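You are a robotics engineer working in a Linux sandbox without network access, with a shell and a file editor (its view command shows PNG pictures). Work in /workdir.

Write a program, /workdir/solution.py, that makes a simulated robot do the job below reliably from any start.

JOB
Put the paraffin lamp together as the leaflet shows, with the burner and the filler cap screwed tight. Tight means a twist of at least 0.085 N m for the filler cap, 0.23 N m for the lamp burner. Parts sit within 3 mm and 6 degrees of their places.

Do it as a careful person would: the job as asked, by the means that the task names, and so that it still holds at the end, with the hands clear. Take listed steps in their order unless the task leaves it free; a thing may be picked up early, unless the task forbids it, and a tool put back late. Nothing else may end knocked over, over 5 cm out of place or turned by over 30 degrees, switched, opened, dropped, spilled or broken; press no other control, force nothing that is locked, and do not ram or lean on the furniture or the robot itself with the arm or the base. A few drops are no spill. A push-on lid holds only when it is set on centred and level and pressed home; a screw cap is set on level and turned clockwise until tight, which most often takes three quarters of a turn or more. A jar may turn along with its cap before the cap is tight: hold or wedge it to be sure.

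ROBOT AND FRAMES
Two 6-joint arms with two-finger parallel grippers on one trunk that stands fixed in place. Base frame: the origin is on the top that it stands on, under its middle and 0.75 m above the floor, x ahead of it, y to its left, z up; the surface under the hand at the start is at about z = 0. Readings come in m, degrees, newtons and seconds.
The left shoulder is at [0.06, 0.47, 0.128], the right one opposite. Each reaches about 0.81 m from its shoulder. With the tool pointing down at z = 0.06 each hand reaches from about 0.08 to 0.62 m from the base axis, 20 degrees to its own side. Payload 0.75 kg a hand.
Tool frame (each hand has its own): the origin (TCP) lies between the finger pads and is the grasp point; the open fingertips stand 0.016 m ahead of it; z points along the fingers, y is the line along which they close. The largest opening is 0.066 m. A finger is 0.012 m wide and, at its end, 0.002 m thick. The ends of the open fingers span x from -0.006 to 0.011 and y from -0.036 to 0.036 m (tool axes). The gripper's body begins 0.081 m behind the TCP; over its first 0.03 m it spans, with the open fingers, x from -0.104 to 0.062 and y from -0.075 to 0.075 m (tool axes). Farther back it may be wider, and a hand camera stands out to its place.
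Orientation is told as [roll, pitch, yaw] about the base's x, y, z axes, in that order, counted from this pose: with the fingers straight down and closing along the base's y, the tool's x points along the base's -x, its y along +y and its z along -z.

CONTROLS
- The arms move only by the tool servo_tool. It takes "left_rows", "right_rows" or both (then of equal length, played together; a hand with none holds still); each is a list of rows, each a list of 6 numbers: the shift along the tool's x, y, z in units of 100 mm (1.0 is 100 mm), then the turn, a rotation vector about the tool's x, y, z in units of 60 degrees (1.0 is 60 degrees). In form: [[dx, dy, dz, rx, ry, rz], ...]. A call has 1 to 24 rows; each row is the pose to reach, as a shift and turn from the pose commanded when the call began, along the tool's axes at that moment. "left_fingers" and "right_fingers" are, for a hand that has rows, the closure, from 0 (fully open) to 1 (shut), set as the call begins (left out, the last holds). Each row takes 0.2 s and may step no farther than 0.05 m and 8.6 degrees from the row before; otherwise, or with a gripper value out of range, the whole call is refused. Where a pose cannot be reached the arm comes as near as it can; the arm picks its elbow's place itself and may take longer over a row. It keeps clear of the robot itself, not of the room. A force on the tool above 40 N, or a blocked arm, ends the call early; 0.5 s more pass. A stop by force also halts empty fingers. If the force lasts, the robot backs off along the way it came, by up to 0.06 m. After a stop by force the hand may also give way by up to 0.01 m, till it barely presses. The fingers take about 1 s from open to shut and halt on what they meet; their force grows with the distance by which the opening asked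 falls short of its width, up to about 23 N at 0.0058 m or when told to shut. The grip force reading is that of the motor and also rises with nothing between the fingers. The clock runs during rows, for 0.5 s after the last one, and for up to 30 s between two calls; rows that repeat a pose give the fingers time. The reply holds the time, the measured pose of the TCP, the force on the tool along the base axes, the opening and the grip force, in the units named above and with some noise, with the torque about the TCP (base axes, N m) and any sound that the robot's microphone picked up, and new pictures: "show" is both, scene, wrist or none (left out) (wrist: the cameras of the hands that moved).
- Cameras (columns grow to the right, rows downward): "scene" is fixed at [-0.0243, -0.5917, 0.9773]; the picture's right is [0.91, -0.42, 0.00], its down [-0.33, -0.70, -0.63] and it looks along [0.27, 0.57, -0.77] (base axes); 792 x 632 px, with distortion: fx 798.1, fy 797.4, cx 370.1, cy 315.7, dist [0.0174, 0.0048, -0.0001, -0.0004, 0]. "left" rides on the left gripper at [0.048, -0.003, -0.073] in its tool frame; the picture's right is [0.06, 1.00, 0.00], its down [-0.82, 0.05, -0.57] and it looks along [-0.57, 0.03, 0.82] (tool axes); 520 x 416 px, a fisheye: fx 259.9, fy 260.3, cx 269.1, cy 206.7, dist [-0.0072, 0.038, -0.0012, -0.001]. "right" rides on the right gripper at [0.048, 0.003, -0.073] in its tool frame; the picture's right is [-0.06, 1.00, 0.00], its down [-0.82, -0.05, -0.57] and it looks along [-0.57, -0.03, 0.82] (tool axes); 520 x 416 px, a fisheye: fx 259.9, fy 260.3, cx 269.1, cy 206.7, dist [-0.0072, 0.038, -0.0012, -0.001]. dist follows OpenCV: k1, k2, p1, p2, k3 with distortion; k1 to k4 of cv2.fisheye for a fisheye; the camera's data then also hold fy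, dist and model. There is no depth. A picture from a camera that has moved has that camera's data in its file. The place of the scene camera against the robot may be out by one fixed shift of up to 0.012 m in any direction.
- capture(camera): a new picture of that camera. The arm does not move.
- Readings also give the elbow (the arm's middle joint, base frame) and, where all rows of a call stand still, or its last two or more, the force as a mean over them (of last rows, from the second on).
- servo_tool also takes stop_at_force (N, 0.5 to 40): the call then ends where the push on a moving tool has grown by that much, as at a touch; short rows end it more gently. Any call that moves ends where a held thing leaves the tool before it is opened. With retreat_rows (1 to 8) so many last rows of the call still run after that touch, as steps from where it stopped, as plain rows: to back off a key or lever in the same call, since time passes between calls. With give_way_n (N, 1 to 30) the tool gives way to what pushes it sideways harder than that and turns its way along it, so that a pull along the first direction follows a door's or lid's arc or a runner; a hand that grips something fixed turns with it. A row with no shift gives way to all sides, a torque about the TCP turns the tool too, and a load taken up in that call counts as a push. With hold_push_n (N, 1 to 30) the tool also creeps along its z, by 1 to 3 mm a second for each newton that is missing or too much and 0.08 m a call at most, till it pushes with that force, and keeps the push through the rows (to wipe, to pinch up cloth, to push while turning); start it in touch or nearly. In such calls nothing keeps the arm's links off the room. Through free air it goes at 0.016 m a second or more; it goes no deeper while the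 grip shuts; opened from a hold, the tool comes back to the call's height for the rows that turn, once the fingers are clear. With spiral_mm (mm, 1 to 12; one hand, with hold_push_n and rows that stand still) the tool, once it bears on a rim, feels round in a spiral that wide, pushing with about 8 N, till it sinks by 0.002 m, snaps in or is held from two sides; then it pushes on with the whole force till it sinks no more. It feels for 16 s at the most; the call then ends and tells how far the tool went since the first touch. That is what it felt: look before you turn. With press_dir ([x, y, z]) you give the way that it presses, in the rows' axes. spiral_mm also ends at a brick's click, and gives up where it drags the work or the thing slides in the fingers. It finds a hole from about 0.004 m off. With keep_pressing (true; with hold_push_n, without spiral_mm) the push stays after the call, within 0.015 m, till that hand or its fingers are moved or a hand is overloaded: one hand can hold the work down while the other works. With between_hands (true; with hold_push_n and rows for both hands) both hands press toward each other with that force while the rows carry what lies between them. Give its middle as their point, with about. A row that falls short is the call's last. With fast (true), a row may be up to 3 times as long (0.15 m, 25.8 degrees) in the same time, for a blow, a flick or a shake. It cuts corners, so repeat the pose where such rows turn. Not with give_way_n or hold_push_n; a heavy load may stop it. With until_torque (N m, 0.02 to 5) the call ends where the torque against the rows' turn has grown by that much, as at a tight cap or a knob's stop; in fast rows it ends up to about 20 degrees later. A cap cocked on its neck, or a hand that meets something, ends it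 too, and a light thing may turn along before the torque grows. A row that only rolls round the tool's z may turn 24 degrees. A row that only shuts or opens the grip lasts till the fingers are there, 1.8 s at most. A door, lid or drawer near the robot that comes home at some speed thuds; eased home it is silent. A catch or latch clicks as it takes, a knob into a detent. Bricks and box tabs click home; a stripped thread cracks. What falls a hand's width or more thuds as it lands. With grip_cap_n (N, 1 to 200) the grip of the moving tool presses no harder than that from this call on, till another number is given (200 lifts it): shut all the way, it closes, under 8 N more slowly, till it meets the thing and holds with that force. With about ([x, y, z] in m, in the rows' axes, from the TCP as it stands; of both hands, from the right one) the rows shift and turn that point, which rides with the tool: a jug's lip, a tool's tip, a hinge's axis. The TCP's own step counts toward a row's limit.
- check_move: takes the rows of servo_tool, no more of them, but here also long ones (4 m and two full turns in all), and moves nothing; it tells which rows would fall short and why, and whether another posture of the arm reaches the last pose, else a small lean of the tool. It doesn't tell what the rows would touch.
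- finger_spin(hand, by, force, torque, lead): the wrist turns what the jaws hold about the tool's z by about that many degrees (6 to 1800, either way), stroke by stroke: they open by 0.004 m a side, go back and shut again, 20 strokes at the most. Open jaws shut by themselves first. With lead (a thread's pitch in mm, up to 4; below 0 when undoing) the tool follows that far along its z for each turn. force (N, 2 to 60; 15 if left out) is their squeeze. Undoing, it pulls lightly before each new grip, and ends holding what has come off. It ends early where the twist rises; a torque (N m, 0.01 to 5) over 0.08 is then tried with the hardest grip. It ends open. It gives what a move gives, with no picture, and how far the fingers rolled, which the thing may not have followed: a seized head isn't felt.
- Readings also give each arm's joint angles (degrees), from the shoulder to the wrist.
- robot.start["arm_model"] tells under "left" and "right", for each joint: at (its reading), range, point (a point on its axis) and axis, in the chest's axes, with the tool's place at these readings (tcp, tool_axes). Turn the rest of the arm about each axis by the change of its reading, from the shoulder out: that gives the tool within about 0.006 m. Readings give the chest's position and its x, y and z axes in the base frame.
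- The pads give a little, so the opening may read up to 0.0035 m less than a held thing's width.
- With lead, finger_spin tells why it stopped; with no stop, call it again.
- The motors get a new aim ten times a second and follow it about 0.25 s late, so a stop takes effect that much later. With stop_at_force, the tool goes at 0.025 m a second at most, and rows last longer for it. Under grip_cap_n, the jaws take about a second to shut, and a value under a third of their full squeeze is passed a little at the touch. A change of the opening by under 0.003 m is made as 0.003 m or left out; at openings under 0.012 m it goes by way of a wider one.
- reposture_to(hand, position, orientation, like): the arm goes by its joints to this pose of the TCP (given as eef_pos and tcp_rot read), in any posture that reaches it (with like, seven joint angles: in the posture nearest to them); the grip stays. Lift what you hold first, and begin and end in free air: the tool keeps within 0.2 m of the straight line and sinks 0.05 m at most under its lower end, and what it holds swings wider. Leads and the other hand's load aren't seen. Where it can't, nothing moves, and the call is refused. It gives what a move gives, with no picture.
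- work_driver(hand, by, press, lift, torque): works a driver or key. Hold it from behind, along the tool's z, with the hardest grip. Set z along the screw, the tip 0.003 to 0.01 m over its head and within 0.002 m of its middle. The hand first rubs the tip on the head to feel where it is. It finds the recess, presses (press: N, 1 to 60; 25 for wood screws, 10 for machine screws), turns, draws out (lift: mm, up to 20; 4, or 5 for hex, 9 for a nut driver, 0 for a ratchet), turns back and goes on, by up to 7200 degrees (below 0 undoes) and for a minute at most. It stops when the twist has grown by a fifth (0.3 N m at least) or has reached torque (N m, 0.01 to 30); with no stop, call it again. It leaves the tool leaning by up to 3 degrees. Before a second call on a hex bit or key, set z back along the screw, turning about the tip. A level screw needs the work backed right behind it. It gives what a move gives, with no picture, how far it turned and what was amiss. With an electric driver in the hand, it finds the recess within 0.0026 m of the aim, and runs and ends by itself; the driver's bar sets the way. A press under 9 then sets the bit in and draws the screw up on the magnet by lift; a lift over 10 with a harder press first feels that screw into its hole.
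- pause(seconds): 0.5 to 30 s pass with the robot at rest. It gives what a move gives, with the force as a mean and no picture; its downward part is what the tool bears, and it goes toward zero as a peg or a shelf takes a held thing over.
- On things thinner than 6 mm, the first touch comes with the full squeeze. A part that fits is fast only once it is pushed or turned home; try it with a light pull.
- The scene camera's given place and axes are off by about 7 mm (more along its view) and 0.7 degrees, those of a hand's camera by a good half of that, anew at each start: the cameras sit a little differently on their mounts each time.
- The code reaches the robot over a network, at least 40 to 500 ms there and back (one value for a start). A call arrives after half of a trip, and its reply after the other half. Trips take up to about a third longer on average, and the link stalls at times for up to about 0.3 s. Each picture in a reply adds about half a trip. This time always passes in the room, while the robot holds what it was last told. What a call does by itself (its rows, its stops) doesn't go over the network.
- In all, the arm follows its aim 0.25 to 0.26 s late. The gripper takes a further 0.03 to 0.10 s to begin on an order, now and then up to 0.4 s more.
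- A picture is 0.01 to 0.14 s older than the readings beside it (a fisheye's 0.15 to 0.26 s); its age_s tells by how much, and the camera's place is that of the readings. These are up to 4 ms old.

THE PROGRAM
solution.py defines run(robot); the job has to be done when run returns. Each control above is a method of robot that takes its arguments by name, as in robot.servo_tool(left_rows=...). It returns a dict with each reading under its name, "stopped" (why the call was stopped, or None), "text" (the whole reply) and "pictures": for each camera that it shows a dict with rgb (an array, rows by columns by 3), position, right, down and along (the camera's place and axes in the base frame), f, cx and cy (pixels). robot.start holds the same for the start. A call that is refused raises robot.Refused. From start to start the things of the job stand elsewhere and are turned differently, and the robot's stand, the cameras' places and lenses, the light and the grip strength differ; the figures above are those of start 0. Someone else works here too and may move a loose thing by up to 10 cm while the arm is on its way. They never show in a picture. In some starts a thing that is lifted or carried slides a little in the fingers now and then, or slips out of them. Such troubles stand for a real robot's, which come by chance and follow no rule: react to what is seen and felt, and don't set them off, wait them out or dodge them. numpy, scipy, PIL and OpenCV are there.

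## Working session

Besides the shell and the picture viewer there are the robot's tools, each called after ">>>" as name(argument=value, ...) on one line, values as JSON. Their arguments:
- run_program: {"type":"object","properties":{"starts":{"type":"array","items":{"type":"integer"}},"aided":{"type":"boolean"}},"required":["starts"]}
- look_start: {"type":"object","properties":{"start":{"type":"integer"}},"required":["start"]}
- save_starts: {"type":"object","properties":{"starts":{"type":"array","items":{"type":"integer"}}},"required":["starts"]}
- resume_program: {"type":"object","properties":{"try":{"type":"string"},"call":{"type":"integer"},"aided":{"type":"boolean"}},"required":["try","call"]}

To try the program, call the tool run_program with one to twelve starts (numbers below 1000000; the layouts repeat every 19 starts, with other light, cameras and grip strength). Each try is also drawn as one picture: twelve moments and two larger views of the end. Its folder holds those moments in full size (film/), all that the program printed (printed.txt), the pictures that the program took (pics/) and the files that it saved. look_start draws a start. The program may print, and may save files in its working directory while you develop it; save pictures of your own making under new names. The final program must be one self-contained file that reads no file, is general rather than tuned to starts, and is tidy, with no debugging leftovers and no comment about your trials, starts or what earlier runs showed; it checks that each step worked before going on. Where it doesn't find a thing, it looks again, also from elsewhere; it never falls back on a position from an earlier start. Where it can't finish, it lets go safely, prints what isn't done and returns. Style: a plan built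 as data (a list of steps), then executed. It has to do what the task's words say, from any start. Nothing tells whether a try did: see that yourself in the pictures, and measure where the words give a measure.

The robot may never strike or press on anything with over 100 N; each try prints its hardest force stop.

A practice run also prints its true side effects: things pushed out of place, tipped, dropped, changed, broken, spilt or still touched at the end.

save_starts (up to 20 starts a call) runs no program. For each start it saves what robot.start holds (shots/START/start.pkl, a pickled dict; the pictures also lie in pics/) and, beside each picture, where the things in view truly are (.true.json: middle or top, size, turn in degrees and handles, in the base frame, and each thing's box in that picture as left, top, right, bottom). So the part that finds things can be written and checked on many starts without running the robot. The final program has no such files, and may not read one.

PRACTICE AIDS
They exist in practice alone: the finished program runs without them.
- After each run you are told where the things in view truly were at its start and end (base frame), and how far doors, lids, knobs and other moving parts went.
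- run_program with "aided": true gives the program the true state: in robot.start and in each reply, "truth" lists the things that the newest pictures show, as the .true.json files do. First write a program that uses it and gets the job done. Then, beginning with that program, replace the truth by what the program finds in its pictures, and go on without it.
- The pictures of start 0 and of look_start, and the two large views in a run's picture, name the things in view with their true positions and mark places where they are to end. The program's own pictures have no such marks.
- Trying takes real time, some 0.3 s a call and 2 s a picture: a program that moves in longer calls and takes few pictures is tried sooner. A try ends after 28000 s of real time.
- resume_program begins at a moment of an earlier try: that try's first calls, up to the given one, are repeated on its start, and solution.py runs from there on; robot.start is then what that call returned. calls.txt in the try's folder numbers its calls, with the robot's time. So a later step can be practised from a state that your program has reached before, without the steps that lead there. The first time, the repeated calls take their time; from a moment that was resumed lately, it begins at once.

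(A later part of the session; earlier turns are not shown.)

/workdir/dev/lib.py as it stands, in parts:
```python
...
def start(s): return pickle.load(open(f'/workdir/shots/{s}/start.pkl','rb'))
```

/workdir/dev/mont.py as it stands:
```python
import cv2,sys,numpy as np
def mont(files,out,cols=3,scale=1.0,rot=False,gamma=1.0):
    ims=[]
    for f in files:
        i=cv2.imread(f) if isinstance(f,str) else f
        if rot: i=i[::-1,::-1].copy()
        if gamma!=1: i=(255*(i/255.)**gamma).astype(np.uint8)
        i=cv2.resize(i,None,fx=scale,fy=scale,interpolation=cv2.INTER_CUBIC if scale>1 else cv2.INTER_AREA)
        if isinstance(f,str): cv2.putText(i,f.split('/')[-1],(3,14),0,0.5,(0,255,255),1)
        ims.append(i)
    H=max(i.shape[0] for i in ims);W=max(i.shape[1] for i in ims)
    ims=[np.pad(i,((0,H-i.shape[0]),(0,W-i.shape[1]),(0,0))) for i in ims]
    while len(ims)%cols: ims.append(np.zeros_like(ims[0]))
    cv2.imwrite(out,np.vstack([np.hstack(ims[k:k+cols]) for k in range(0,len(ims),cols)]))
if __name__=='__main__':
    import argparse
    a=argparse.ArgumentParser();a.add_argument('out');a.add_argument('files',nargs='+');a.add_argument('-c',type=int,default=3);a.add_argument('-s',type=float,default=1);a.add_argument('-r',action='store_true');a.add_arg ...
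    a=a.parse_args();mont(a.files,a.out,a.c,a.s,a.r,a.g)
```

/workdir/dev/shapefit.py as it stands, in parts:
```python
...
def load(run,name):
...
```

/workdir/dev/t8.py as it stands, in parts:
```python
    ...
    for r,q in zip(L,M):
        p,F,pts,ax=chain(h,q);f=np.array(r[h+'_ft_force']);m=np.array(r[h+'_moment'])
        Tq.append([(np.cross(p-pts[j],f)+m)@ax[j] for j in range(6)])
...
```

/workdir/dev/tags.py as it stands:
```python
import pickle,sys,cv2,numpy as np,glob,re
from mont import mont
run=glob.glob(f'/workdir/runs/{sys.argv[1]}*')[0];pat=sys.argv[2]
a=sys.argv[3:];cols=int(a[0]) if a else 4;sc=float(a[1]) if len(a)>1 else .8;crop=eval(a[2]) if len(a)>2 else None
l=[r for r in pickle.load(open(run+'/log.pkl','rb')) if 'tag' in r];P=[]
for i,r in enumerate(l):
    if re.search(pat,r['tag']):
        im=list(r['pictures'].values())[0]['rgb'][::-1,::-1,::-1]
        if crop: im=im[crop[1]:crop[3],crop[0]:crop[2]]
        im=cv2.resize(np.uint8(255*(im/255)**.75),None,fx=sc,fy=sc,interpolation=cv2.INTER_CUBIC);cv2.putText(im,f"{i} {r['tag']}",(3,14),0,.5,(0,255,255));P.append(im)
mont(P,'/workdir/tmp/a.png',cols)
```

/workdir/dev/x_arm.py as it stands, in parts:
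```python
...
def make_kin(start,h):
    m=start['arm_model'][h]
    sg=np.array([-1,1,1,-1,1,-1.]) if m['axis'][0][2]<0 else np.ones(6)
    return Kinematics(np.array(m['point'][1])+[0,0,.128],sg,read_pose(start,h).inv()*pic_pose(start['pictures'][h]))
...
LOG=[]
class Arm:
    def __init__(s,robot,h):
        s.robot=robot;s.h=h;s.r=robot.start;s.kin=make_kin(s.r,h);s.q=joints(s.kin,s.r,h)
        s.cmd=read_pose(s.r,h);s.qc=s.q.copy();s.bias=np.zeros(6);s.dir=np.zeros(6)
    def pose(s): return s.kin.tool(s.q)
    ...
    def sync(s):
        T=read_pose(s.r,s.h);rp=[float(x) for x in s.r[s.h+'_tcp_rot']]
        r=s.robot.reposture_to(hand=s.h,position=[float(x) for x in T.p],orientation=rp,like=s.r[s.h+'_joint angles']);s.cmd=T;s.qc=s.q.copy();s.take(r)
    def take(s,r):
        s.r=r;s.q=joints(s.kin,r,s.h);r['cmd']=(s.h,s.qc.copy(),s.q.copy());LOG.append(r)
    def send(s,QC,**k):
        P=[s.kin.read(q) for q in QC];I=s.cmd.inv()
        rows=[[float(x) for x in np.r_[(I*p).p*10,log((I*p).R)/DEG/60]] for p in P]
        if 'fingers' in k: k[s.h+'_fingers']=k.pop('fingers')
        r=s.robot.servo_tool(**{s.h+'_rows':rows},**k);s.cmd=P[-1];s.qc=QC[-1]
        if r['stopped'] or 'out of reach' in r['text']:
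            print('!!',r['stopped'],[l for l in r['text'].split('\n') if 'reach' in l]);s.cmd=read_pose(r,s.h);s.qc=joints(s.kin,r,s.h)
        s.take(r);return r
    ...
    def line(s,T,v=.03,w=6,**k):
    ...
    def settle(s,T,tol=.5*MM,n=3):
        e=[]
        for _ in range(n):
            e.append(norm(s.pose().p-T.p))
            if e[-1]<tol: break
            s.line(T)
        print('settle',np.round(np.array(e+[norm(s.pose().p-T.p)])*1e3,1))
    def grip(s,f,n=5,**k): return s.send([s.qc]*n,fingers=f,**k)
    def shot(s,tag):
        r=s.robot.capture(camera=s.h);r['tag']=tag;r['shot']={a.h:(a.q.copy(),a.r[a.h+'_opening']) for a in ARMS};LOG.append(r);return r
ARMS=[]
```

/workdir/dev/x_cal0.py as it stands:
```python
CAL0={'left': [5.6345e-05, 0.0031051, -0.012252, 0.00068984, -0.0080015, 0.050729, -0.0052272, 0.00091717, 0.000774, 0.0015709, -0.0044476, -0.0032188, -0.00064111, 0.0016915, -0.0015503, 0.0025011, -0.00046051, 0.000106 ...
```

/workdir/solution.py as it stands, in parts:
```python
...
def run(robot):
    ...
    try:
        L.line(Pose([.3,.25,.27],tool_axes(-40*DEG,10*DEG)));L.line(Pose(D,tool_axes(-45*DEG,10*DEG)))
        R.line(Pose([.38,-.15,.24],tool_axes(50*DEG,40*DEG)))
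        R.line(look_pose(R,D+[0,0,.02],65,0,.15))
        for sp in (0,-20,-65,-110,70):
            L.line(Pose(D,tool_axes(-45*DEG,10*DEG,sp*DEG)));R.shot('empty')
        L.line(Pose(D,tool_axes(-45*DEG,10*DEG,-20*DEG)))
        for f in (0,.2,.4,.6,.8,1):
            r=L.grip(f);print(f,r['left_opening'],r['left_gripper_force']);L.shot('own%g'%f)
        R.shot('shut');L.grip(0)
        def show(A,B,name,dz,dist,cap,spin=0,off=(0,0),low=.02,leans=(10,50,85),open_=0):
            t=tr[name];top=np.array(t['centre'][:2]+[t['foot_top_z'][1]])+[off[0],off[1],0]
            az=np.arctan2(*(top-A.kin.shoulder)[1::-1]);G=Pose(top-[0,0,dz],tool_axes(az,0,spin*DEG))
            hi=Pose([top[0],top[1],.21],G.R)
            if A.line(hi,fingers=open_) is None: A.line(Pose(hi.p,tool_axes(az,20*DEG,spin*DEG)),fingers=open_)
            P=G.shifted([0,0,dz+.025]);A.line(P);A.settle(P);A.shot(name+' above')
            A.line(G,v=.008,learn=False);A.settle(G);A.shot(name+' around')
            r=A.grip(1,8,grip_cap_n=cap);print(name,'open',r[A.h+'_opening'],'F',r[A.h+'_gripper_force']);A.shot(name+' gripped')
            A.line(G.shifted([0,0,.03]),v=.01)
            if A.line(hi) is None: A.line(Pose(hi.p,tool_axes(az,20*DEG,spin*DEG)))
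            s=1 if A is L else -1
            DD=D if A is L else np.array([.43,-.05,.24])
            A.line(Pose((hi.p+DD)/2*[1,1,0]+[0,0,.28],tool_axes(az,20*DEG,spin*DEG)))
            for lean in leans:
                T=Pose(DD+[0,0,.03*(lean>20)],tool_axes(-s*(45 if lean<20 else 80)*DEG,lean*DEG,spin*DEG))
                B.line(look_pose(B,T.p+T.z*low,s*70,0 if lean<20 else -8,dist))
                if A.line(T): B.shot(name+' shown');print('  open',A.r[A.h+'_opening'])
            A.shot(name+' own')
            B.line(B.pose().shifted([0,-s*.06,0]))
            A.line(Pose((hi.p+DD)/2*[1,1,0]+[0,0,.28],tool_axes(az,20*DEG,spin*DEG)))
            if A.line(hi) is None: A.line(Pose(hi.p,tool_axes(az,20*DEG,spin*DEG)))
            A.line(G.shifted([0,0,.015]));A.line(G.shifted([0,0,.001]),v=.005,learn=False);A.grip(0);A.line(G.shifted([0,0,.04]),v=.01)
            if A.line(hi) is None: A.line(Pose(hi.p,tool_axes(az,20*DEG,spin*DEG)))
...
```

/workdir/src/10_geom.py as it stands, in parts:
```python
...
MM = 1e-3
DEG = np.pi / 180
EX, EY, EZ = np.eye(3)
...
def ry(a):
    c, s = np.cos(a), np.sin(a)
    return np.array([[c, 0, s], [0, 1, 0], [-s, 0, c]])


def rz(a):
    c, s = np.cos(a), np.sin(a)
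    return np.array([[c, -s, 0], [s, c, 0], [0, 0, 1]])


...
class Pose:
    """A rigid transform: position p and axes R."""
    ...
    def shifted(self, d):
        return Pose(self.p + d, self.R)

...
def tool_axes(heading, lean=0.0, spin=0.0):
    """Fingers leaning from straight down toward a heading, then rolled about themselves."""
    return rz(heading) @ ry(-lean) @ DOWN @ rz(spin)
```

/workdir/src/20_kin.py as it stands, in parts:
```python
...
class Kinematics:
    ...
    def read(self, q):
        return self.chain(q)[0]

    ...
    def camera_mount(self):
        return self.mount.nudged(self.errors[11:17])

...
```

View /workdir/tmp/a.png

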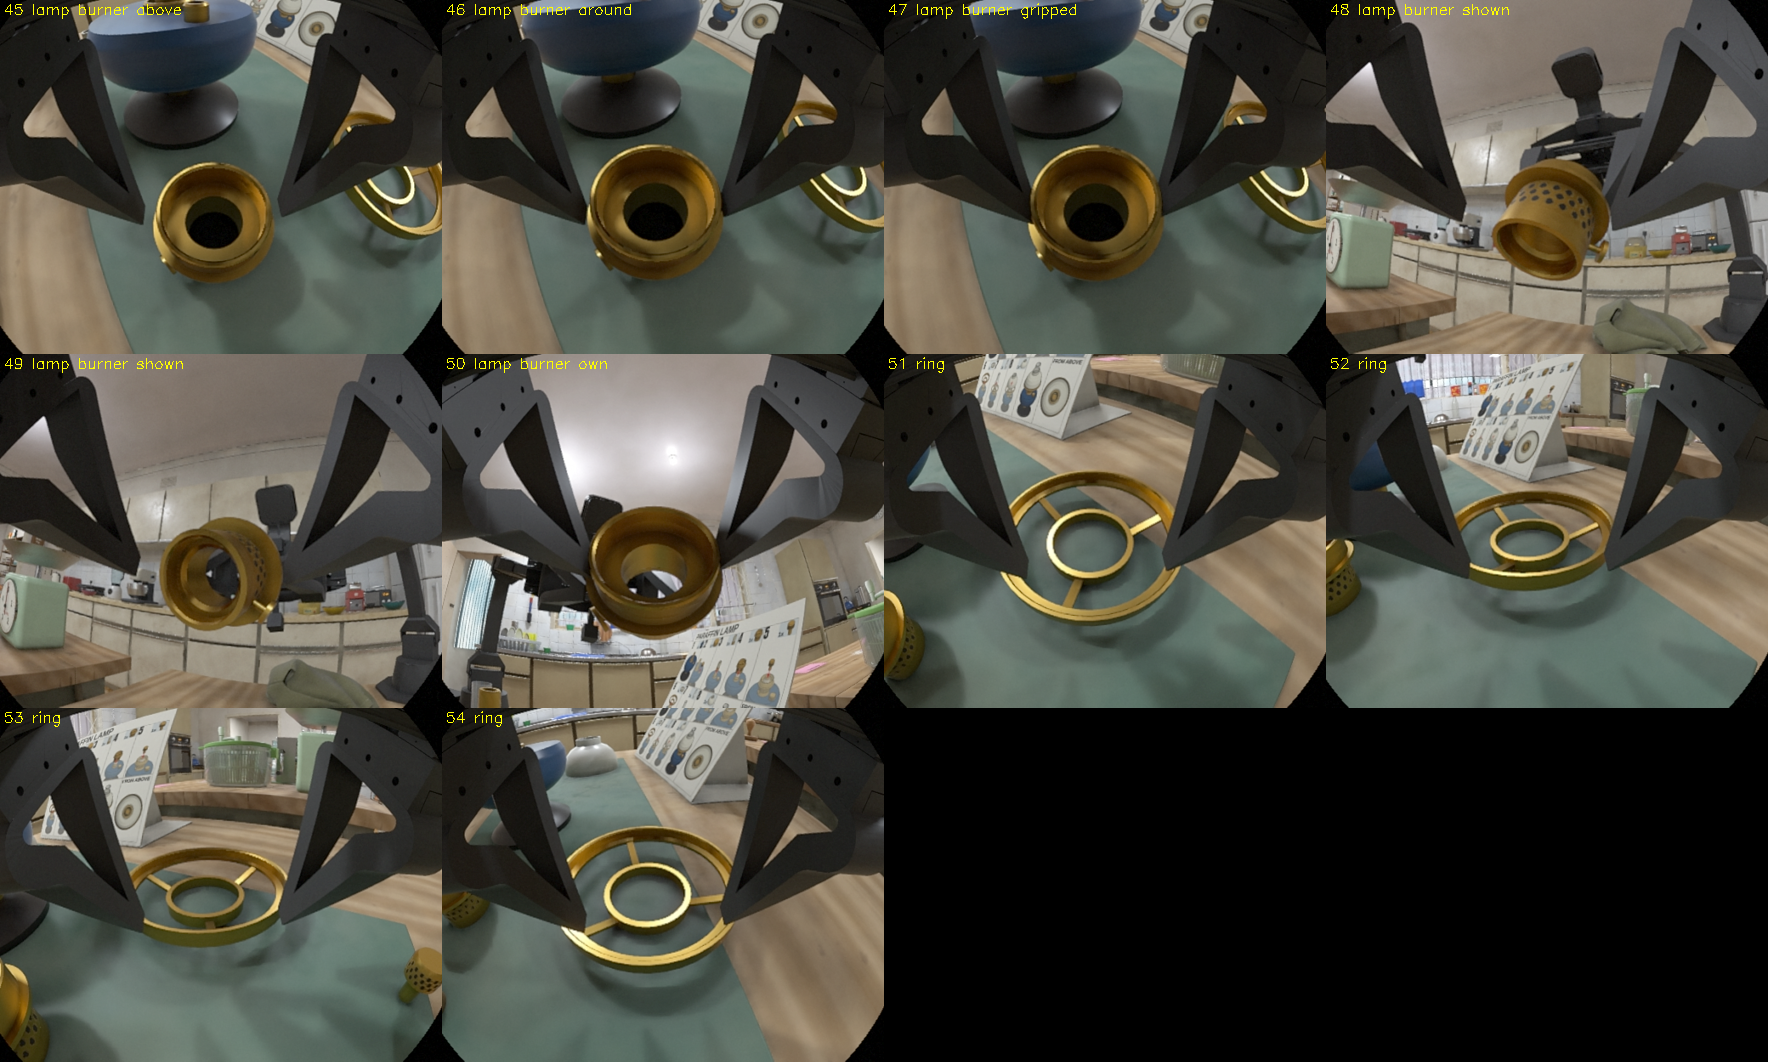

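```bash
cd /workdir && cat > dev/x_com.py <<'EOF'
def look_pose(A,target,head,pitch,dist,up=10):
    d=rz(head*DEG)@ry(pitch*DEG)@EX
    R=tool_axes(head*DEG,(55-pitch+up)*DEG)
    m=A.kin.camera_mount();return Pose(np.array(target)-d*dist-R@m.p,R)
def setup(robot):
    L=Arm(robot,'left');R=Arm(robot,'right');ARMS.extend([L,R])
    for A in ARMS: A.kin.errors=np.array(CAL0[A.h]);A.sync()
    return L,R
def az(A,p): return np.arctan2(*(np.array(p)-A.kin.shoulder)[1::-1])
def tru(r,name):
    t=[t for t in r.get('truth',[]) if name in t['name']]
    return t and {k:t[0][k] for k in ('centre','yaw','tilt','foot_top_z')}
def rep(A,tag=''):
    r=A.r;h=A.h;T=A.pose()
    print(tag,'t',r['clock'],'p',np.round(T.p*1e3,1),'lag',np.round((A.qc-A.q)/DEG,2),'F',r.get(h+'_mean force',r[h+'_ft_force']),'M',r[h+'_moment'],'op',r[h+'_opening'],r[h+'_gripper_force'],'j6 %.1f'%(A.q[5]/DEG),r['stopped'] or '',[l for l in r['text'].split('\n') if not l.startswith(('left_','right_','chest','clock'))])
def pick(A,top,dz,cap,spin=0,hi=.21,op=0):
    G=Pose(np.array(top)-[0,0,dz],tool_axes(az(A,top),0,spin*DEG))
    H=Pose([top[0],top[1],hi],G.R)
    if A.line(H,fingers=op) is None: A.line(Pose(H.p,tool_axes(az(A,top),20*DEG,spin*DEG)),fingers=op)
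    P=G.shifted([0,0,dz+.025]);A.line(P);A.settle(P)
    A.line(G,v=.008,learn=False);A.settle(G)
    A.grip(1,8,grip_cap_n=cap);rep(A,'gripped');T=A.pose()
    A.line(G.shifted([0,0,.03]),v=.01)
    if A.line(H) is None: A.line(Pose(H.p,tool_axes(az(A,top),20*DEG,spin*DEG)))
    return T
def run(robot):
    np.set_printoptions(suppress=True,linewidth=200)
    try: go(robot)
    finally: pickle.dump(LOG,open('log.pkl','wb'))
import pickle
EOF
cat > dev/x2.py <<'EOF'
def go(robot):
    L,R=setup(robot)
    N=np.array([.29,.038,.133])
    R.line(Pose([.38,-.2,.24],tool_axes(50*DEG,40*DEG)))
    R.line(look_pose(R,N,95,12,.15,0));R.shot('neck')
    L.line(Pose([.3,.3,.27],tool_axes(-30*DEG,10*DEG)))
    pick(L,[.224,.424,.026],-.005,12,op=.3)
    A0=tool_axes(-90*DEG,0,0)
    L.line(Pose([.29,.2,.25],tool_axes(-60*DEG,0,0)))
    T=Pose(N+[0,0,.019+.05],A0);L.line(T)
    T=Pose(N+[0,0,.019+.004],A0);L.line(T,v=.01);L.settle(T);rep(L,'over');r=R.shot('over');print(tru(r,'cap'));L.shot('own over')
    for dz in (0,-2,-4,-6,-8,-10,-12):
        T=Pose(N+[0,0,.019+dz*MM],A0);L.line(T,v=.002,learn=False,hold=3);rep(L,'dz%d'%dz);r=R.shot('dz%d'%dz);print(tru(r,'cap'))
EOF
cat > mk.sh <<'EOF'
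#!/bin/sh
cd /workdir; cat src/10_geom.py src/20_kin.py dev/x_arm.py dev/x_cal0.py dev/x_com.py dev/$1.py > solution.py
EOF
chmod +x mk.sh; ./mk.sh x2
```

```text
(no output)
```

>>> run_program(starts=[0], aided=true)

```text
start 0: the program ran to its end; ended at 65 s after 38 calls; force stops 0; side effects: ww lamp filler is still touched; picture: runs/006_start0/film.png
truly, at the start (base frame, m): round wick middle [0.223, 0.332, 0.039], turned 4.0 degrees; flame spreader middle [0.381, -0.257, 0.03], turned 115.0 degrees; shade ring middle [0.426, -0.089, 0.026], turned 64.0 degrees; lamp chimney middle [0.145, 0.314, 0.067], turned -162.0 degrees; opal lamp shade middle [0.38, 0.36, 0.052], turned -90.0 degrees; filler cap middle [0.224, 0.424, 0.019], turned 106.0 degrees; lamp burner middle [0.252, -0.054, 0.037], turned -79.0 degrees; khaki shorts middle [0.341, -0.424, 0.034], its own corners (two of the hem, then the upper outer ends) [[0.351, -0.378, 0.001], [0.222, -0.387, 0.001], [0.223, -0.491, 0.006], [0.371, -0.517, 0.002]], the middle of its top edge [0.265, -0.444, 0.001], 18% lying open; lamp font middle [0.29, 0.09, 0.095], turned -90.0 degrees; lamp board middle [0.32, 0.09, 0.012], turned -90.0 degrees; paraffin lamp leaflet middle [0.621, 0.318, 0.133], turned -87.0 degrees
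truly, at the end (base frame, m): round wick middle [0.223, 0.332, 0.039], turned 4.0 degrees; flame spreader middle [0.381, -0.257, 0.03], turned 115.0 degrees; shade ring middle [0.426, -0.089, 0.026], turned 64.0 degrees; lamp chimney middle [0.145, 0.314, 0.067], turned -162.0 degrees; opal lamp shade middle [0.38, 0.36, 0.052], turned -90.0 degrees; filler cap middle [0.289, 0.034, 0.15], turned 32.0 degrees; lamp burner middle [0.252, -0.054, 0.037], turned -79.0 degrees; lamp font middle [0.29, 0.09, 0.095], turned -90.0 degrees; lamp board middle [0.32, 0.09, 0.012], turned -90.0 degrees; khaki shorts middle [0.341, -0.424, 0.034], its own corners (two of the hem, then the upper outer ends) [[0.351, -0.378, 0.001], [0.222, -0.387, 0.001], [0.223, -0.491, 0.006], [0.371, -0.517, 0.002]], the middle of its top edge [0.265, -0.444, 0.001], 18% lying open; paraffin lamp leaflet middle [0.621, 0.318, 0.133], turned -87.0 degrees
joints allow a turn about the tool's z of: [170.0, -180.0]"]
settle [22.9 19.4 18.2 17.3]
over t 38.7 p [288.9  35.8 173.1] lag [-0.32  2.13  0.85 -0.86  1.15 -0.58] F [-2.0, -2.1, 18.3] M [-1.3, -0.01, 0.12] op 0.0244 11.2 j6 -31.5  ["left joints allow a turn about the tool's z of: [140.0, -200.0]"]
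{'centre': [0.289, 0.035, 0.16], 'yaw': 32.0, 'tilt': 3, 'foot_top_z': [0.153, 0.168]}
dz0 t 42.6 p [289.5  35.2 170.3] lag [-0.37  2.26  1.08 -0.94  0.8  -0.57] F [-2.78, 0.4, 18.63] M [-1.63, -0.01, 0.08] op 0.0244 11.2 j6 -31.5  ["left joints allow a turn about the tool's z of: [140.0, -200.0]"]
{'centre': [0.29, 0.035, 0.157], 'yaw': 32.0, 'tilt': 3, 'foot_top_z': [0.15, 0.165]}
dz-2 t 46.2 p [289.3  35.7 169.3] lag [-0.34  2.3   1.22 -0.98  0.93 -0.44] F [-0.94, -2.33, 20.12] M [-1.52, 0.03, 0.09] op 0.0244 11.3 j6 -31.7  ["left joints allow a turn about the tool's z of: [140.0, -200.0]"]
{'centre': [0.29, 0.035, 0.156], 'yaw': 32.0, 'tilt': 3, 'foot_top_z': [0.148, 0.164]}
dz-4 t 49.9 p [289.8  35.  167.4] lag [-0.34  2.41  1.06 -0.97  0.91 -0.1 ] F [-0.95, -3.17, 20.6] M [-1.47, 0.06, 0.06] op 0.0244 11.1 j6 -31.7  ["left joints allow a turn about the tool's z of: [140.0, -200.0]"]
{'centre': [0.29, 0.034, 0.155], 'yaw': 32.0, 'tilt': 3, 'foot_top_z': [0.147, 0.162]}
dz-6 t 53.6 p [289.2  35.4 166.3] lag [-0.33  2.42  1.2  -1.08  1.   -0.18] F [-0.33, -5.24, 21.59] M [-1.42, -0.15, 0.09] op 0.0244 10.9 j6 -31.6  ["left joints allow a turn about the tool's z of: [140.0, -200.0]"]
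{'centre': [0.29, 0.034, 0.153], 'yaw': 32.0, 'tilt': 3, 'foot_top_z': [0.146, 0.161]}
dz-8 t 57.5 p [289.3  35.5 165.1] lag [-0.32  2.57  1.12 -1.05  1.07 -0.18] F [3.54, -11.85, 27.77] M [-1.14, 0.27, 0.09] op 0.0244 11.0 j6 -31.6  ["left joints allow a turn about the tool's z of: [140.0, -200.0]"]
{'centre': [0.29, 0.034, 0.152], 'yaw': 32.0, 'tilt': 3, 'foot_top_z': [0.144, 0.16]}
dz-10 t 61.3 p [288.6  35.6 163.7] lag [-0.37  2.75  0.93 -1.1   1.16 -0.32] F [0.01, -5.28, 24.63] M [-1.59, -0.03, 0.08] op 0.0244 11.3 j6 -31.4  ["left joints allow a turn about the tool's z of: [140.0, -200.0]"]
{'centre': [0.289, 0.034, 0.151], 'yaw': 32.0, 'tilt': 3, 'foot_top_z': [0.143, 0.159]}
dz-12 t 65.2 p [288.9  35.1 162.7] lag [-0.34  2.72  1.18 -1.16  1.03 -0.53] F [0.1, -5.51, 23.61] M [-1.49, 0.04, 0.14] op 0.0244 11.5 j6 -31.6  ["left joints allow a turn about the tool's z of: [140.0, -200.0]"]
{'centre': [0.289, 0.034, 0.15], 'yaw': 32.0, 'tilt': 4, 'foot_top_z': [0.142, 0.158]}
```

```bash
cd /workdir && head -12 runs/006_start0/printed.txt; cd dev && python3 tags.py 006 'neck|over|dz0|dz-12' 3 1.1
```

```text
settle [1.5 0.5 0.5]
settle [1.  1.  0.6 0.7]
gripped t 24.5 p [223.9 424.7  30.7] lag [ 0.09 -0.92  0.02 -0.02 -0.2   0.29] F [3.9, -1.47, -0.86] M [0.06, 0.01, -0.01] op 0.0244 11.3 j6 -3.7  ["left joints allow a turn about the tool's z of: [170.0, -180.0]"]
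settle [22.9 19.4 18.2 17.3]
over t 38.7 p [288.9  35.8 173.1] lag [-0.32  2.13  0.85 -0.86  1.15 -0.58] F [-2.0, -2.1, 18.3] M [-1.3, -0.01, 0.12] op 0.0244 11.2 j6 -31.5  ["left joints allow a turn about the tool's z of: [140.0, -200.0]"]
{'centre': [0.289, 0.035, 0.16], 'yaw': 32.0, 'tilt': 3, 'foot_top_z': [0.153, 0.168]}
dz0 t 42.6 p [289.5  35.2 170.3] lag [-0.37  2.26  1.08 -0.94  0.8  -0.57] F [-2.78, 0.4, 18.63] M [-1.63, -0.01, 0.08] op 0.0244 11.2 j6 -31.5  ["left joints allow a turn about the tool's z of: [140.0, -200.0]"]
{'centre': [0.29, 0.035, 0.157], 'yaw': 32.0, 'tilt': 3, 'foot_top_z': [0.15, 0.165]}
dz-2 t 46.2 p [289.3  35.7 169.3] lag [-0.34  2.3   1.22 -0.98  0.93 -0.44] F [-0.94, -2.33, 20.12] M [-1.52, 0.03, 0.09] op 0.0244 11.3 j6 -31.7  ["left joints allow a turn about the tool's z of: [140.0, -200.0]"]
{'centre': [0.29, 0.035, 0.156], 'yaw': 32.0, 'tilt': 3, 'foot_top_z': [0.148, 0.164]}
dz-4 t 49.9 p [289.8  35.  167.4] lag [-0.34  2.41  1.06 -0.97  0.91 -0.1 ] F [-0.95, -3.17, 20.6] M [-1.47, 0.06, 0.06] op 0.0244 11.1 j6 -31.7  ["left joints allow a turn about the tool's z of: [140.0, -200.0]"]
{'centre': [0.29, 0.034, 0.155], 'yaw': 32.0, 'tilt': 3, 'foot_top_z': [0.147, 0.162]}
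```

View /workdir/tmp/a.png

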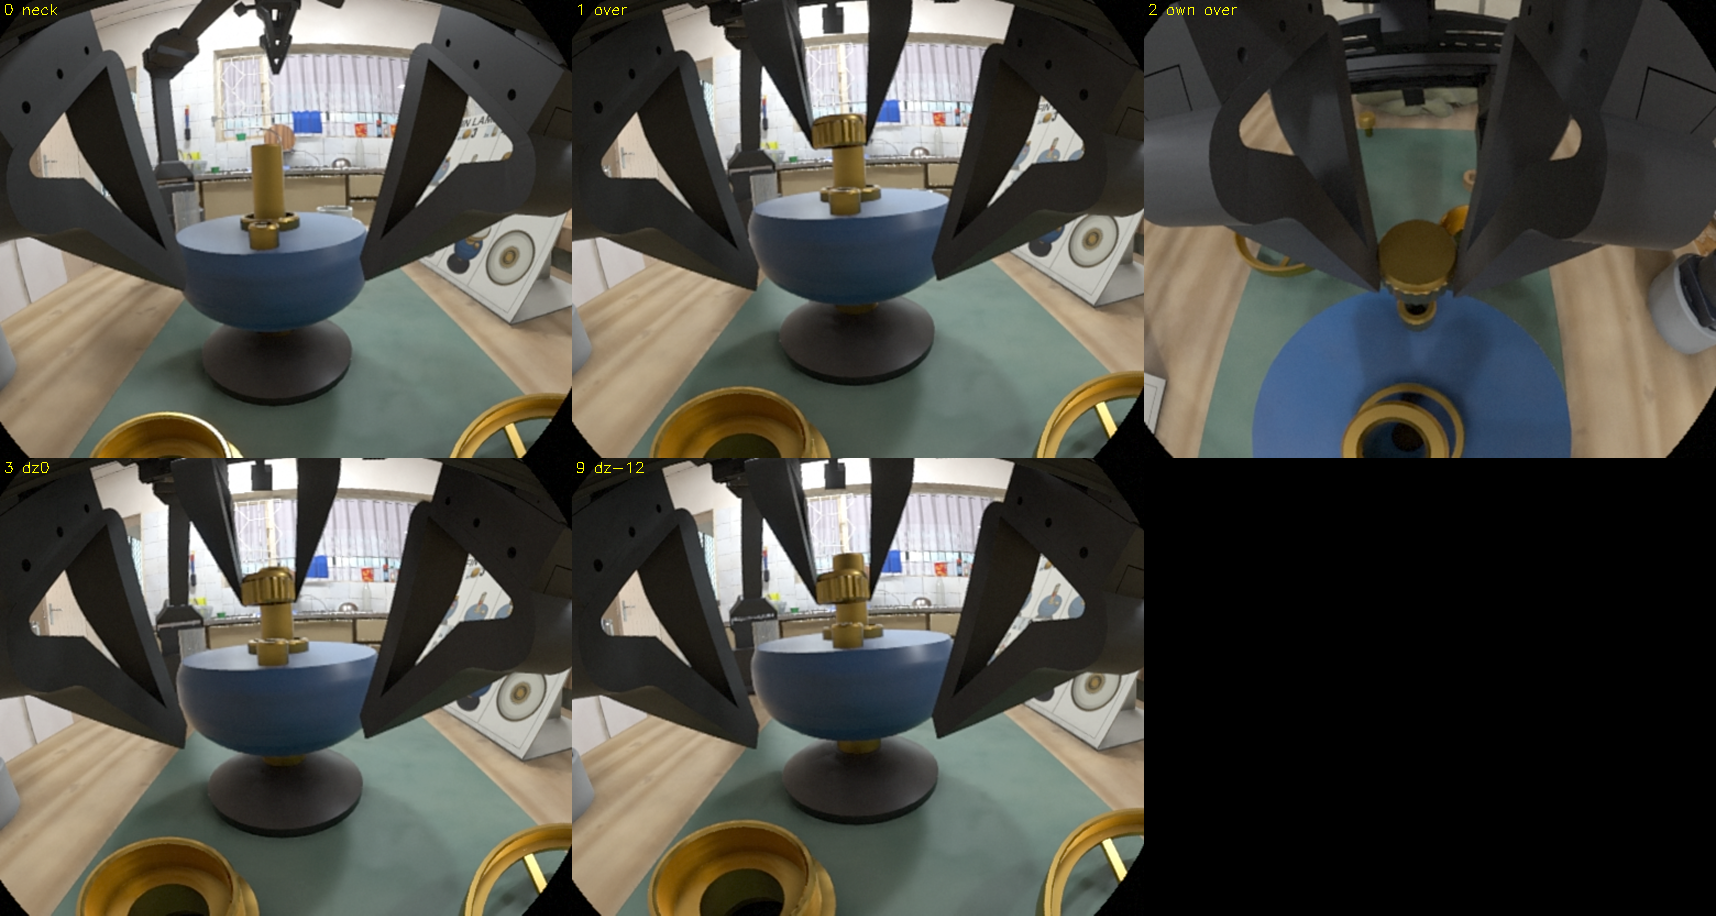

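```bash
cd /workdir && sed -i 's/look_pose(R,N,95,12,.15,0)/look_pose(R,N,80,8,.21,0)/; s/A0=tool_axes(-90\*DEG,0,0)/A0=tool_axes(-70*DEG,0,0)/' dev/x2.py && sed -i "s/if not l.startswith(('left_','right_','chest','clock'))/if not l.startswith(('left_','right_','chest','clock')) and 'joints allow' not in l/" dev/x_com.py && ./mk.sh x2
```

```text
(no output)
```

>>> run_program(starts=[0], aided=true)

```text
start 0: the program ran to its end; ended at 48 s after 35 calls; force stops 0; side effects: ww lamp filler is still touched; picture: runs/007_start0/film.png
truly, at the start (base frame, m): round wick middle [0.223, 0.332, 0.039], turned 4.0 degrees; flame spreader middle [0.381, -0.257, 0.03], turned 115.0 degrees; shade ring middle [0.426, -0.089, 0.026], turned 64.0 degrees; lamp chimney middle [0.145, 0.314, 0.067], turned -162.0 degrees; opal lamp shade middle [0.38, 0.36, 0.052], turned -90.0 degrees; filler cap middle [0.224, 0.424, 0.019], turned 106.0 degrees; lamp burner middle [0.252, -0.054, 0.037], turned -79.0 degrees; khaki shorts middle [0.341, -0.424, 0.034], its own corners (two of the hem, then the upper outer ends) [[0.351, -0.378, 0.001], [0.222, -0.387, 0.001], [0.223, -0.491, 0.006], [0.371, -0.517, 0.002]], the middle of its top edge [0.265, -0.444, 0.001], 18% lying open; lamp font middle [0.29, 0.09, 0.095], turned -90.0 degrees; lamp board middle [0.32, 0.09, 0.012], turned -90.0 degrees; paraffin lamp leaflet middle [0.621, 0.318, 0.133], turned -87.0 degrees
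truly, at the end (base frame, m): round wick middle [0.223, 0.332, 0.039], turned 4.0 degrees; flame spreader middle [0.381, -0.257, 0.03], turned 115.0 degrees; shade ring middle [0.426, -0.089, 0.026], turned 64.0 degrees; lamp chimney middle [0.145, 0.314, 0.067], turned -162.0 degrees; opal lamp shade middle [0.38, 0.36, 0.052], turned -90.0 degrees; filler cap middle [0.29, 0.038, 0.132], turned 60.0 degrees; lamp burner middle [0.252, -0.054, 0.037], turned -79.0 degrees; lamp font middle [0.29, 0.09, 0.095], turned -90.0 degrees; lamp board middle [0.32, 0.09, 0.012], turned -90.0 degrees; khaki shorts middle [0.341, -0.424, 0.034], its own corners (two of the hem, then the upper outer ends) [[0.351, -0.378, 0.001], [0.222, -0.387, 0.001], [0.223, -0.491, 0.006], [0.371, -0.517, 0.002]], the middle of its top edge [0.265, -0.444, 0.001], 18% lying open; paraffin lamp leaflet middle [0.621, 0.318, 0.133], turned -87.0 degrees
settle [0.7 0.4 0.4]
settle [0.6 0.4 0.4]
gripped t 22.0 p [223.8 424.   31. ] lag [-0.11  0.18  0.03  0.22 -0.21 -0.29] F [0.56, -0.26, 3.66] M [-0.05, 0.04, 0.0] op 0.0244 11.2 j6 -2.8  []
settle [0.8 0.6 0.5 0.5]
over t 35.0 p [289.8  37.9 155.6] lag [ 0.09 -0.38 -0.79  0.11  0.11 -0.01] F [-6.6, 11.7, -4.1] M [-0.23, -0.05, -0.02] op 0.0241 11.0 j6 -11.3  []
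{'centre': [0.29, 0.038, 0.142], 'yaw': 57.0, 'tilt': 0, 'foot_top_z': [0.135, 0.15]}
dz0 t 37.1 p [289.7  38.  151.1] lag [-0.12 -2.45 -0.11  0.   -0.12 -0.18] F [6.55, -12.32, 2.08] M [0.21, 0.12, 0.01] op 0.0241 10.9 j6 -11.6  []
{'centre': [0.29, 0.038, 0.138], 'yaw': 57.0, 'tilt': 0, 'foot_top_z': [0.131, 0.145]}
dz-2 t 38.7 p [289.6  37.8 150.3] lag [ 0.16 -2.29 -0.14 -0.18 -0.04  0.11] F [6.29, -11.63, 2.48] M [0.18, 0.12, 0.02] op 0.0241 10.6 j6 -11.6  []
{'centre': [0.29, 0.038, 0.137], 'yaw': 57.0, 'tilt': 0, 'foot_top_z': [0.13, 0.145]}
dz-4 t 40.6 p [289.5  38.4 148. ] lag [ 0.09 -0.18 -0.19  0.06 -0.14  0.03] F [1.32, -1.45, 3.76] M [0.19, 0.13, -0.03] op 0.0241 11.1 j6 -11.5  []
{'centre': [0.29, 0.038, 0.135], 'yaw': 57.0, 'tilt': 0, 'foot_top_z': [0.128, 0.142]}
dz-6 t 42.4 p [289.8  38.  145.6] lag [-0.23 -0.38  0.05  0.32 -0.28 -0.31] F [-0.7, 0.12, 5.78] M [0.12, 0.03, 0.0] op 0.0241 10.7 j6 -11.5  []
{'centre': [0.29, 0.038, 0.132], 'yaw': 58.0, 'tilt': 0, 'foot_top_z': [0.125, 0.139]}
dz-8 t 44.1 p [289.7  38.  144. ] lag [-0.11 -0.26 -0.07 -0.01 -0.15  0.04] F [0.8, -3.26, 7.93] M [0.13, -0.04, 0.03] op 0.0241 10.6 j6 -11.8  []
{'centre': [0.29, 0.038, 0.132], 'yaw': 59.0, 'tilt': 0, 'foot_top_z': [0.125, 0.139]}
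dz-10 t 45.8 p [289.7  38.  143.9] lag [ 0.13 -0.27  0.31 -0.04 -0.57  0.37] F [1.66, -2.03, 8.85] M [0.2, 0.16, -0.08] op 0.0241 10.6 j6 -11.8  []
{'centre': [0.29, 0.038, 0.132], 'yaw': 59.0, 'tilt': 0, 'foot_top_z': [0.125, 0.139]}
dz-12 t 47.6 p [290.1  37.5 142.6] lag [ 0.12 -0.23  0.38  0.02 -0.47  0.36] F [2.05, -3.34, 9.92] M [0.22, 0.21, -0.03] op 0.0241 9.9 j6 -11.8  []
{'centre': [0.29, 0.038, 0.132], 'yaw': 60.0, 'tilt': 0, 'foot_top_z': [0.125, 0.139]}
```

```bash
cd /workdir && python3 - <<'EOF'
s=open('dev/x_arm.py').read()
s=s.replace("s.r=robot.start;s.kin=make_kin(s.r,h);","s.r=robot.start if 'left_eef_pos' in robot.start and robot.start['clock']==0 else robot.pause(seconds=.5);s.kin=make_kin(pickle.load(open('/workdir/shots/0/start.pkl','rb')),h);")
open('dev/x_arm.py','w').write(s)
EOF
cat > dev/x3.py <<'EOF'
def go(robot):
    L,R=setup(robot)
    rep(L,'begin')
    for i in range(3):
        r=robot.finger_spin(hand='left',by=360,force=15,torque=.12,lead=2.5);L.take(r);rep(L,'spin');r=R.shot('spin');print(tru(r,'cap'),tru(r,'font'))
EOF
./mk.sh x3
```

```text
(no output)
```

>>> resume_program(try="007_start0", call=35, aided=true)

```text
start 0: the program ran to its end; ended at 77 s after 10 calls; force stops 0; side effects: none; picture: runs/008_start0/film.png
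truly, at the start (base frame, m): round wick middle [0.223, 0.332, 0.039], turned 4.0 degrees; flame spreader middle [0.381, -0.257, 0.03], turned 115.0 degrees; shade ring middle [0.426, -0.089, 0.026], turned 64.0 degrees; lamp chimney middle [0.145, 0.314, 0.067], turned -162.0 degrees; opal lamp shade middle [0.38, 0.36, 0.052], turned -90.0 degrees; filler cap middle [0.224, 0.424, 0.019], turned 106.0 degrees; lamp burner middle [0.252, -0.054, 0.037], turned -79.0 degrees; khaki shorts middle [0.341, -0.424, 0.034], its own corners (two of the hem, then the upper outer ends) [[0.351, -0.378, 0.001], [0.222, -0.387, 0.001], [0.223, -0.491, 0.006], [0.371, -0.517, 0.002]], the middle of its top edge [0.265, -0.444, 0.001], 18% lying open; lamp font middle [0.29, 0.09, 0.095], turned -90.0 degrees; lamp board middle [0.32, 0.09, 0.012], turned -90.0 degrees; paraffin lamp leaflet middle [0.621, 0.318, 0.133], turned -87.0 degrees
truly, at the end (base frame, m): round wick middle [0.223, 0.332, 0.039], turned 4.0 degrees; flame spreader middle [0.381, -0.257, 0.03], turned 115.0 degrees; shade ring middle [0.426, -0.089, 0.026], turned 64.0 degrees; lamp chimney middle [0.145, 0.314, 0.067], turned -162.0 degrees; opal lamp shade middle [0.38, 0.36, 0.052], turned -90.0 degrees; filler cap middle [0.276, 0.06, 0.131], turned -128.0 degrees; lamp burner middle [0.252, -0.054, 0.037], turned -79.0 degrees; lamp font middle [0.294, 0.109, 0.095], turned -110.0 degrees; lamp board middle [0.32, 0.09, 0.012], turned -90.0 degrees; khaki shorts middle [0.341, -0.424, 0.034], its own corners (two of the hem, then the upper outer ends) [[0.351, -0.378, 0.001], [0.222, -0.387, 0.001], [0.223, -0.491, 0.006], [0.371, -0.517, 0.002]], the middle of its top edge [0.265, -0.444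, 0.001], 18% lying open; paraffin lamp leaflet middle [0.621, 0.318, 0.133], turned -87.0 degrees
begin t 51.0 p [289.7  37.6 142.2] lag [ 0.   -0.   -0.03 -0.    0.04  0.  ] F [-0.3, 1.0, 6.9] M [0.04, 0.07, -0.01] op 0.0241 9.7 j6 -11.8  []
spin t 72.2 p [284.8  35.7 145.8] lag [ -0.26   0.27   0.21  -0.87  -0.4  161.61] F [-2.48, 4.83, -2.34] M [-0.19, -0.03, 0.03] op 0.0 18.0 j6 -173.4 the grip shut on nothing ['fingers rolled: 97.0', 'strokes: 2', 'stopped: the grip shut on nothing']
{'centre': [0.276, 0.06, 0.131], 'yaw': -128.0, 'tilt': 0, 'foot_top_z': [0.124, 0.138]} {'centre': [0.294, 0.109, 0.095], 'yaw': -110.0, 'tilt': 0, 'foot_top_z': [0.012, 0.177]}
spin t 74.6 p [284.9  35.6 146. ] lag [ -0.25   0.24   0.29  -0.87  -0.46 161.61] F [-1.6, 3.14, -1.4] M [-0.07, 0.03, 0.0] op 0.0 18.1 j6 -173.4 the jaws are shut, and hold nothing ['fingers rolled: 0.0', 'strokes: 0', 'stopped: the jaws are shut, and hold nothing']
{'centre': [0.276, 0.06, 0.131], 'yaw': -128.0, 'tilt': 0, 'foot_top_z': [0.124, 0.138]} {'centre': [0.294, 0.109, 0.095], 'yaw': -110.0, 'tilt': 0, 'foot_top_z': [0.012, 0.177]}
spin t 76.9 p [284.9  35.5 146.1] lag [ -0.26   0.22   0.34  -0.87  -0.49 161.6 ] F [-1.01, 2.21, -0.71] M [-0.08, -0.01, -0.01] op 0.0 17.6 j6 -173.4 the jaws are shut, and hold nothing ['fingers rolled: 0.0', 'strokes: 0', 'stopped: the jaws are shut, and hold nothing']
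{'centre': [0.276, 0.06, 0.131], 'yaw': -128.0, 'tilt': 0, 'foot_top_z': [0.124, 0.138]} {'centre': [0.294, 0.109, 0.095], 'yaw': -110.0, 'tilt': 0, 'foot_top_z': [0.012, 0.177]}
```

View /workdir/runs/008_start0/film.png

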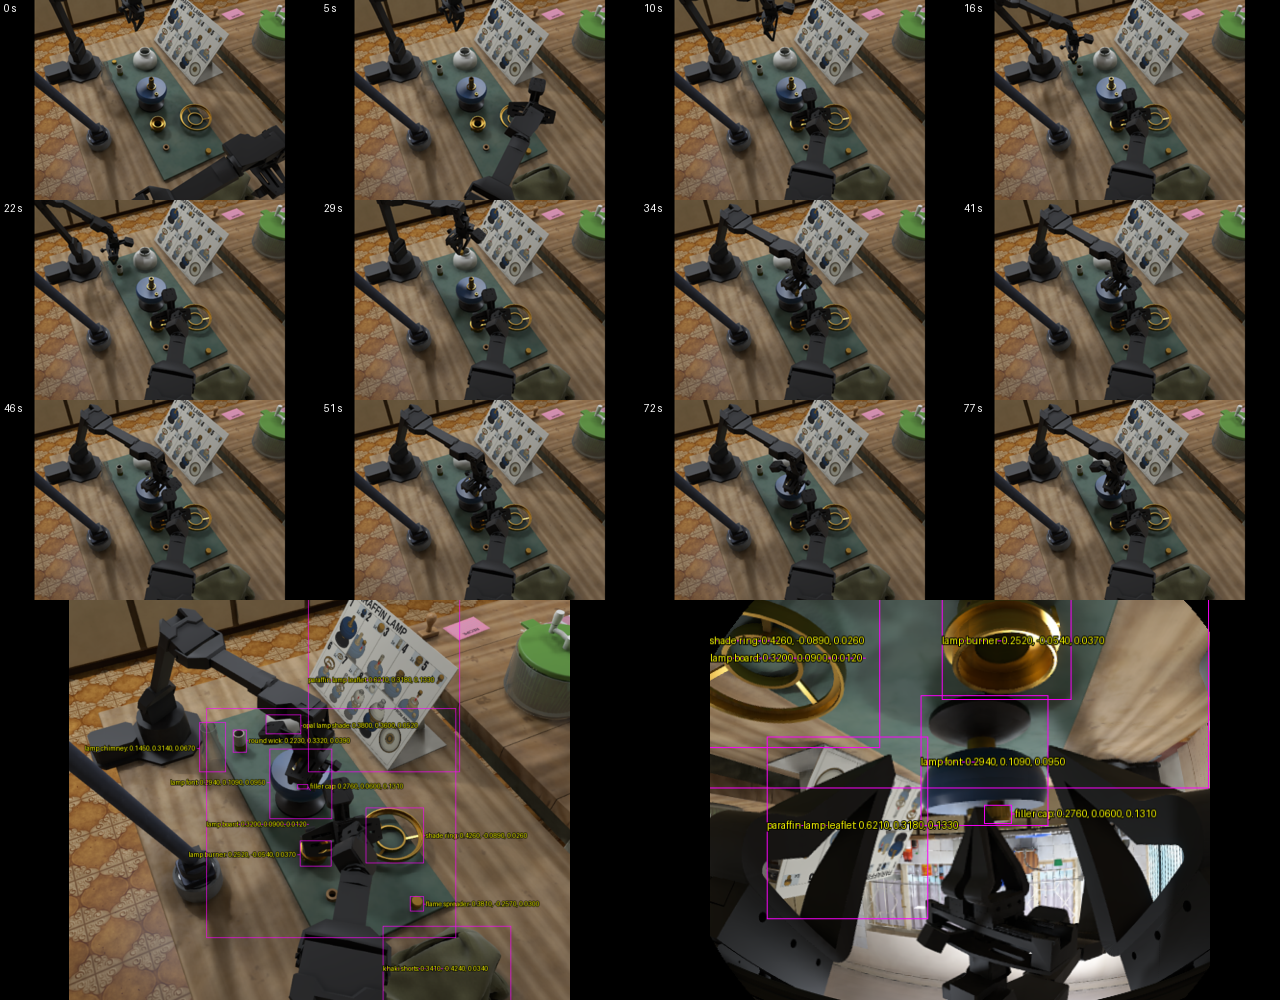

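```bash
cd /workdir && cat runs/008_start0/calls.txt | tail -12; ls runs/008_start0/film
```

```text
34 47.6 s servo_tool
35 47.8 s capture
36 49.0 s pause
37 50.1 s pause
38 51.0 s reposture_to
39 51.9 s reposture_to
40 72.2 s finger_spin
41 72.3 s capture
42 74.6 s finger_spin
43 74.7 s capture
44 76.9 s finger_spin
45 77.1 s capture
00_0s.png
01_5s.png
02_10s.png
03_16s.png
04_22s.png
05_29s.png
06_34s.png
07_41s.png
08_46s.png
09_51s.png
10_72s.png
11_77s.png
```

```bash
cd /workdir && cat > dev/x3.py <<'EOF'
def roll(A,by,step=8,hold=1,**k):
    n=int(np.ceil(abs(by)/step));q0=A.qc.copy()
    return A.send([q0+np.eye(6)[5]*-by*DEG*(i+1)/n for i in range(n)]+[q0+np.eye(6)[5]*-by*DEG]*hold,**k)
def go(robot):
    L,R=setup(robot)
    N=np.array([.29,.038,.133])
    rep(L,'begin');op=1-.034/.0661
    for i in range(7):
        L.grip(op,3)
        T=Pose(N+[0,0,.0105],tool_axes(-50*DEG,0,0));L.line(T);L.settle(T,n=2)
        L.grip(1,5,grip_cap_n=12);rep(L,'grip')
        for j in range(4):
            roll(L,20,hold=3);rep(L,'  roll')
        r=R.shot('spin');print(tru(r,'cap'),tru(r,'font'))
EOF
./mk.sh x3
```

```text
(no output)
```

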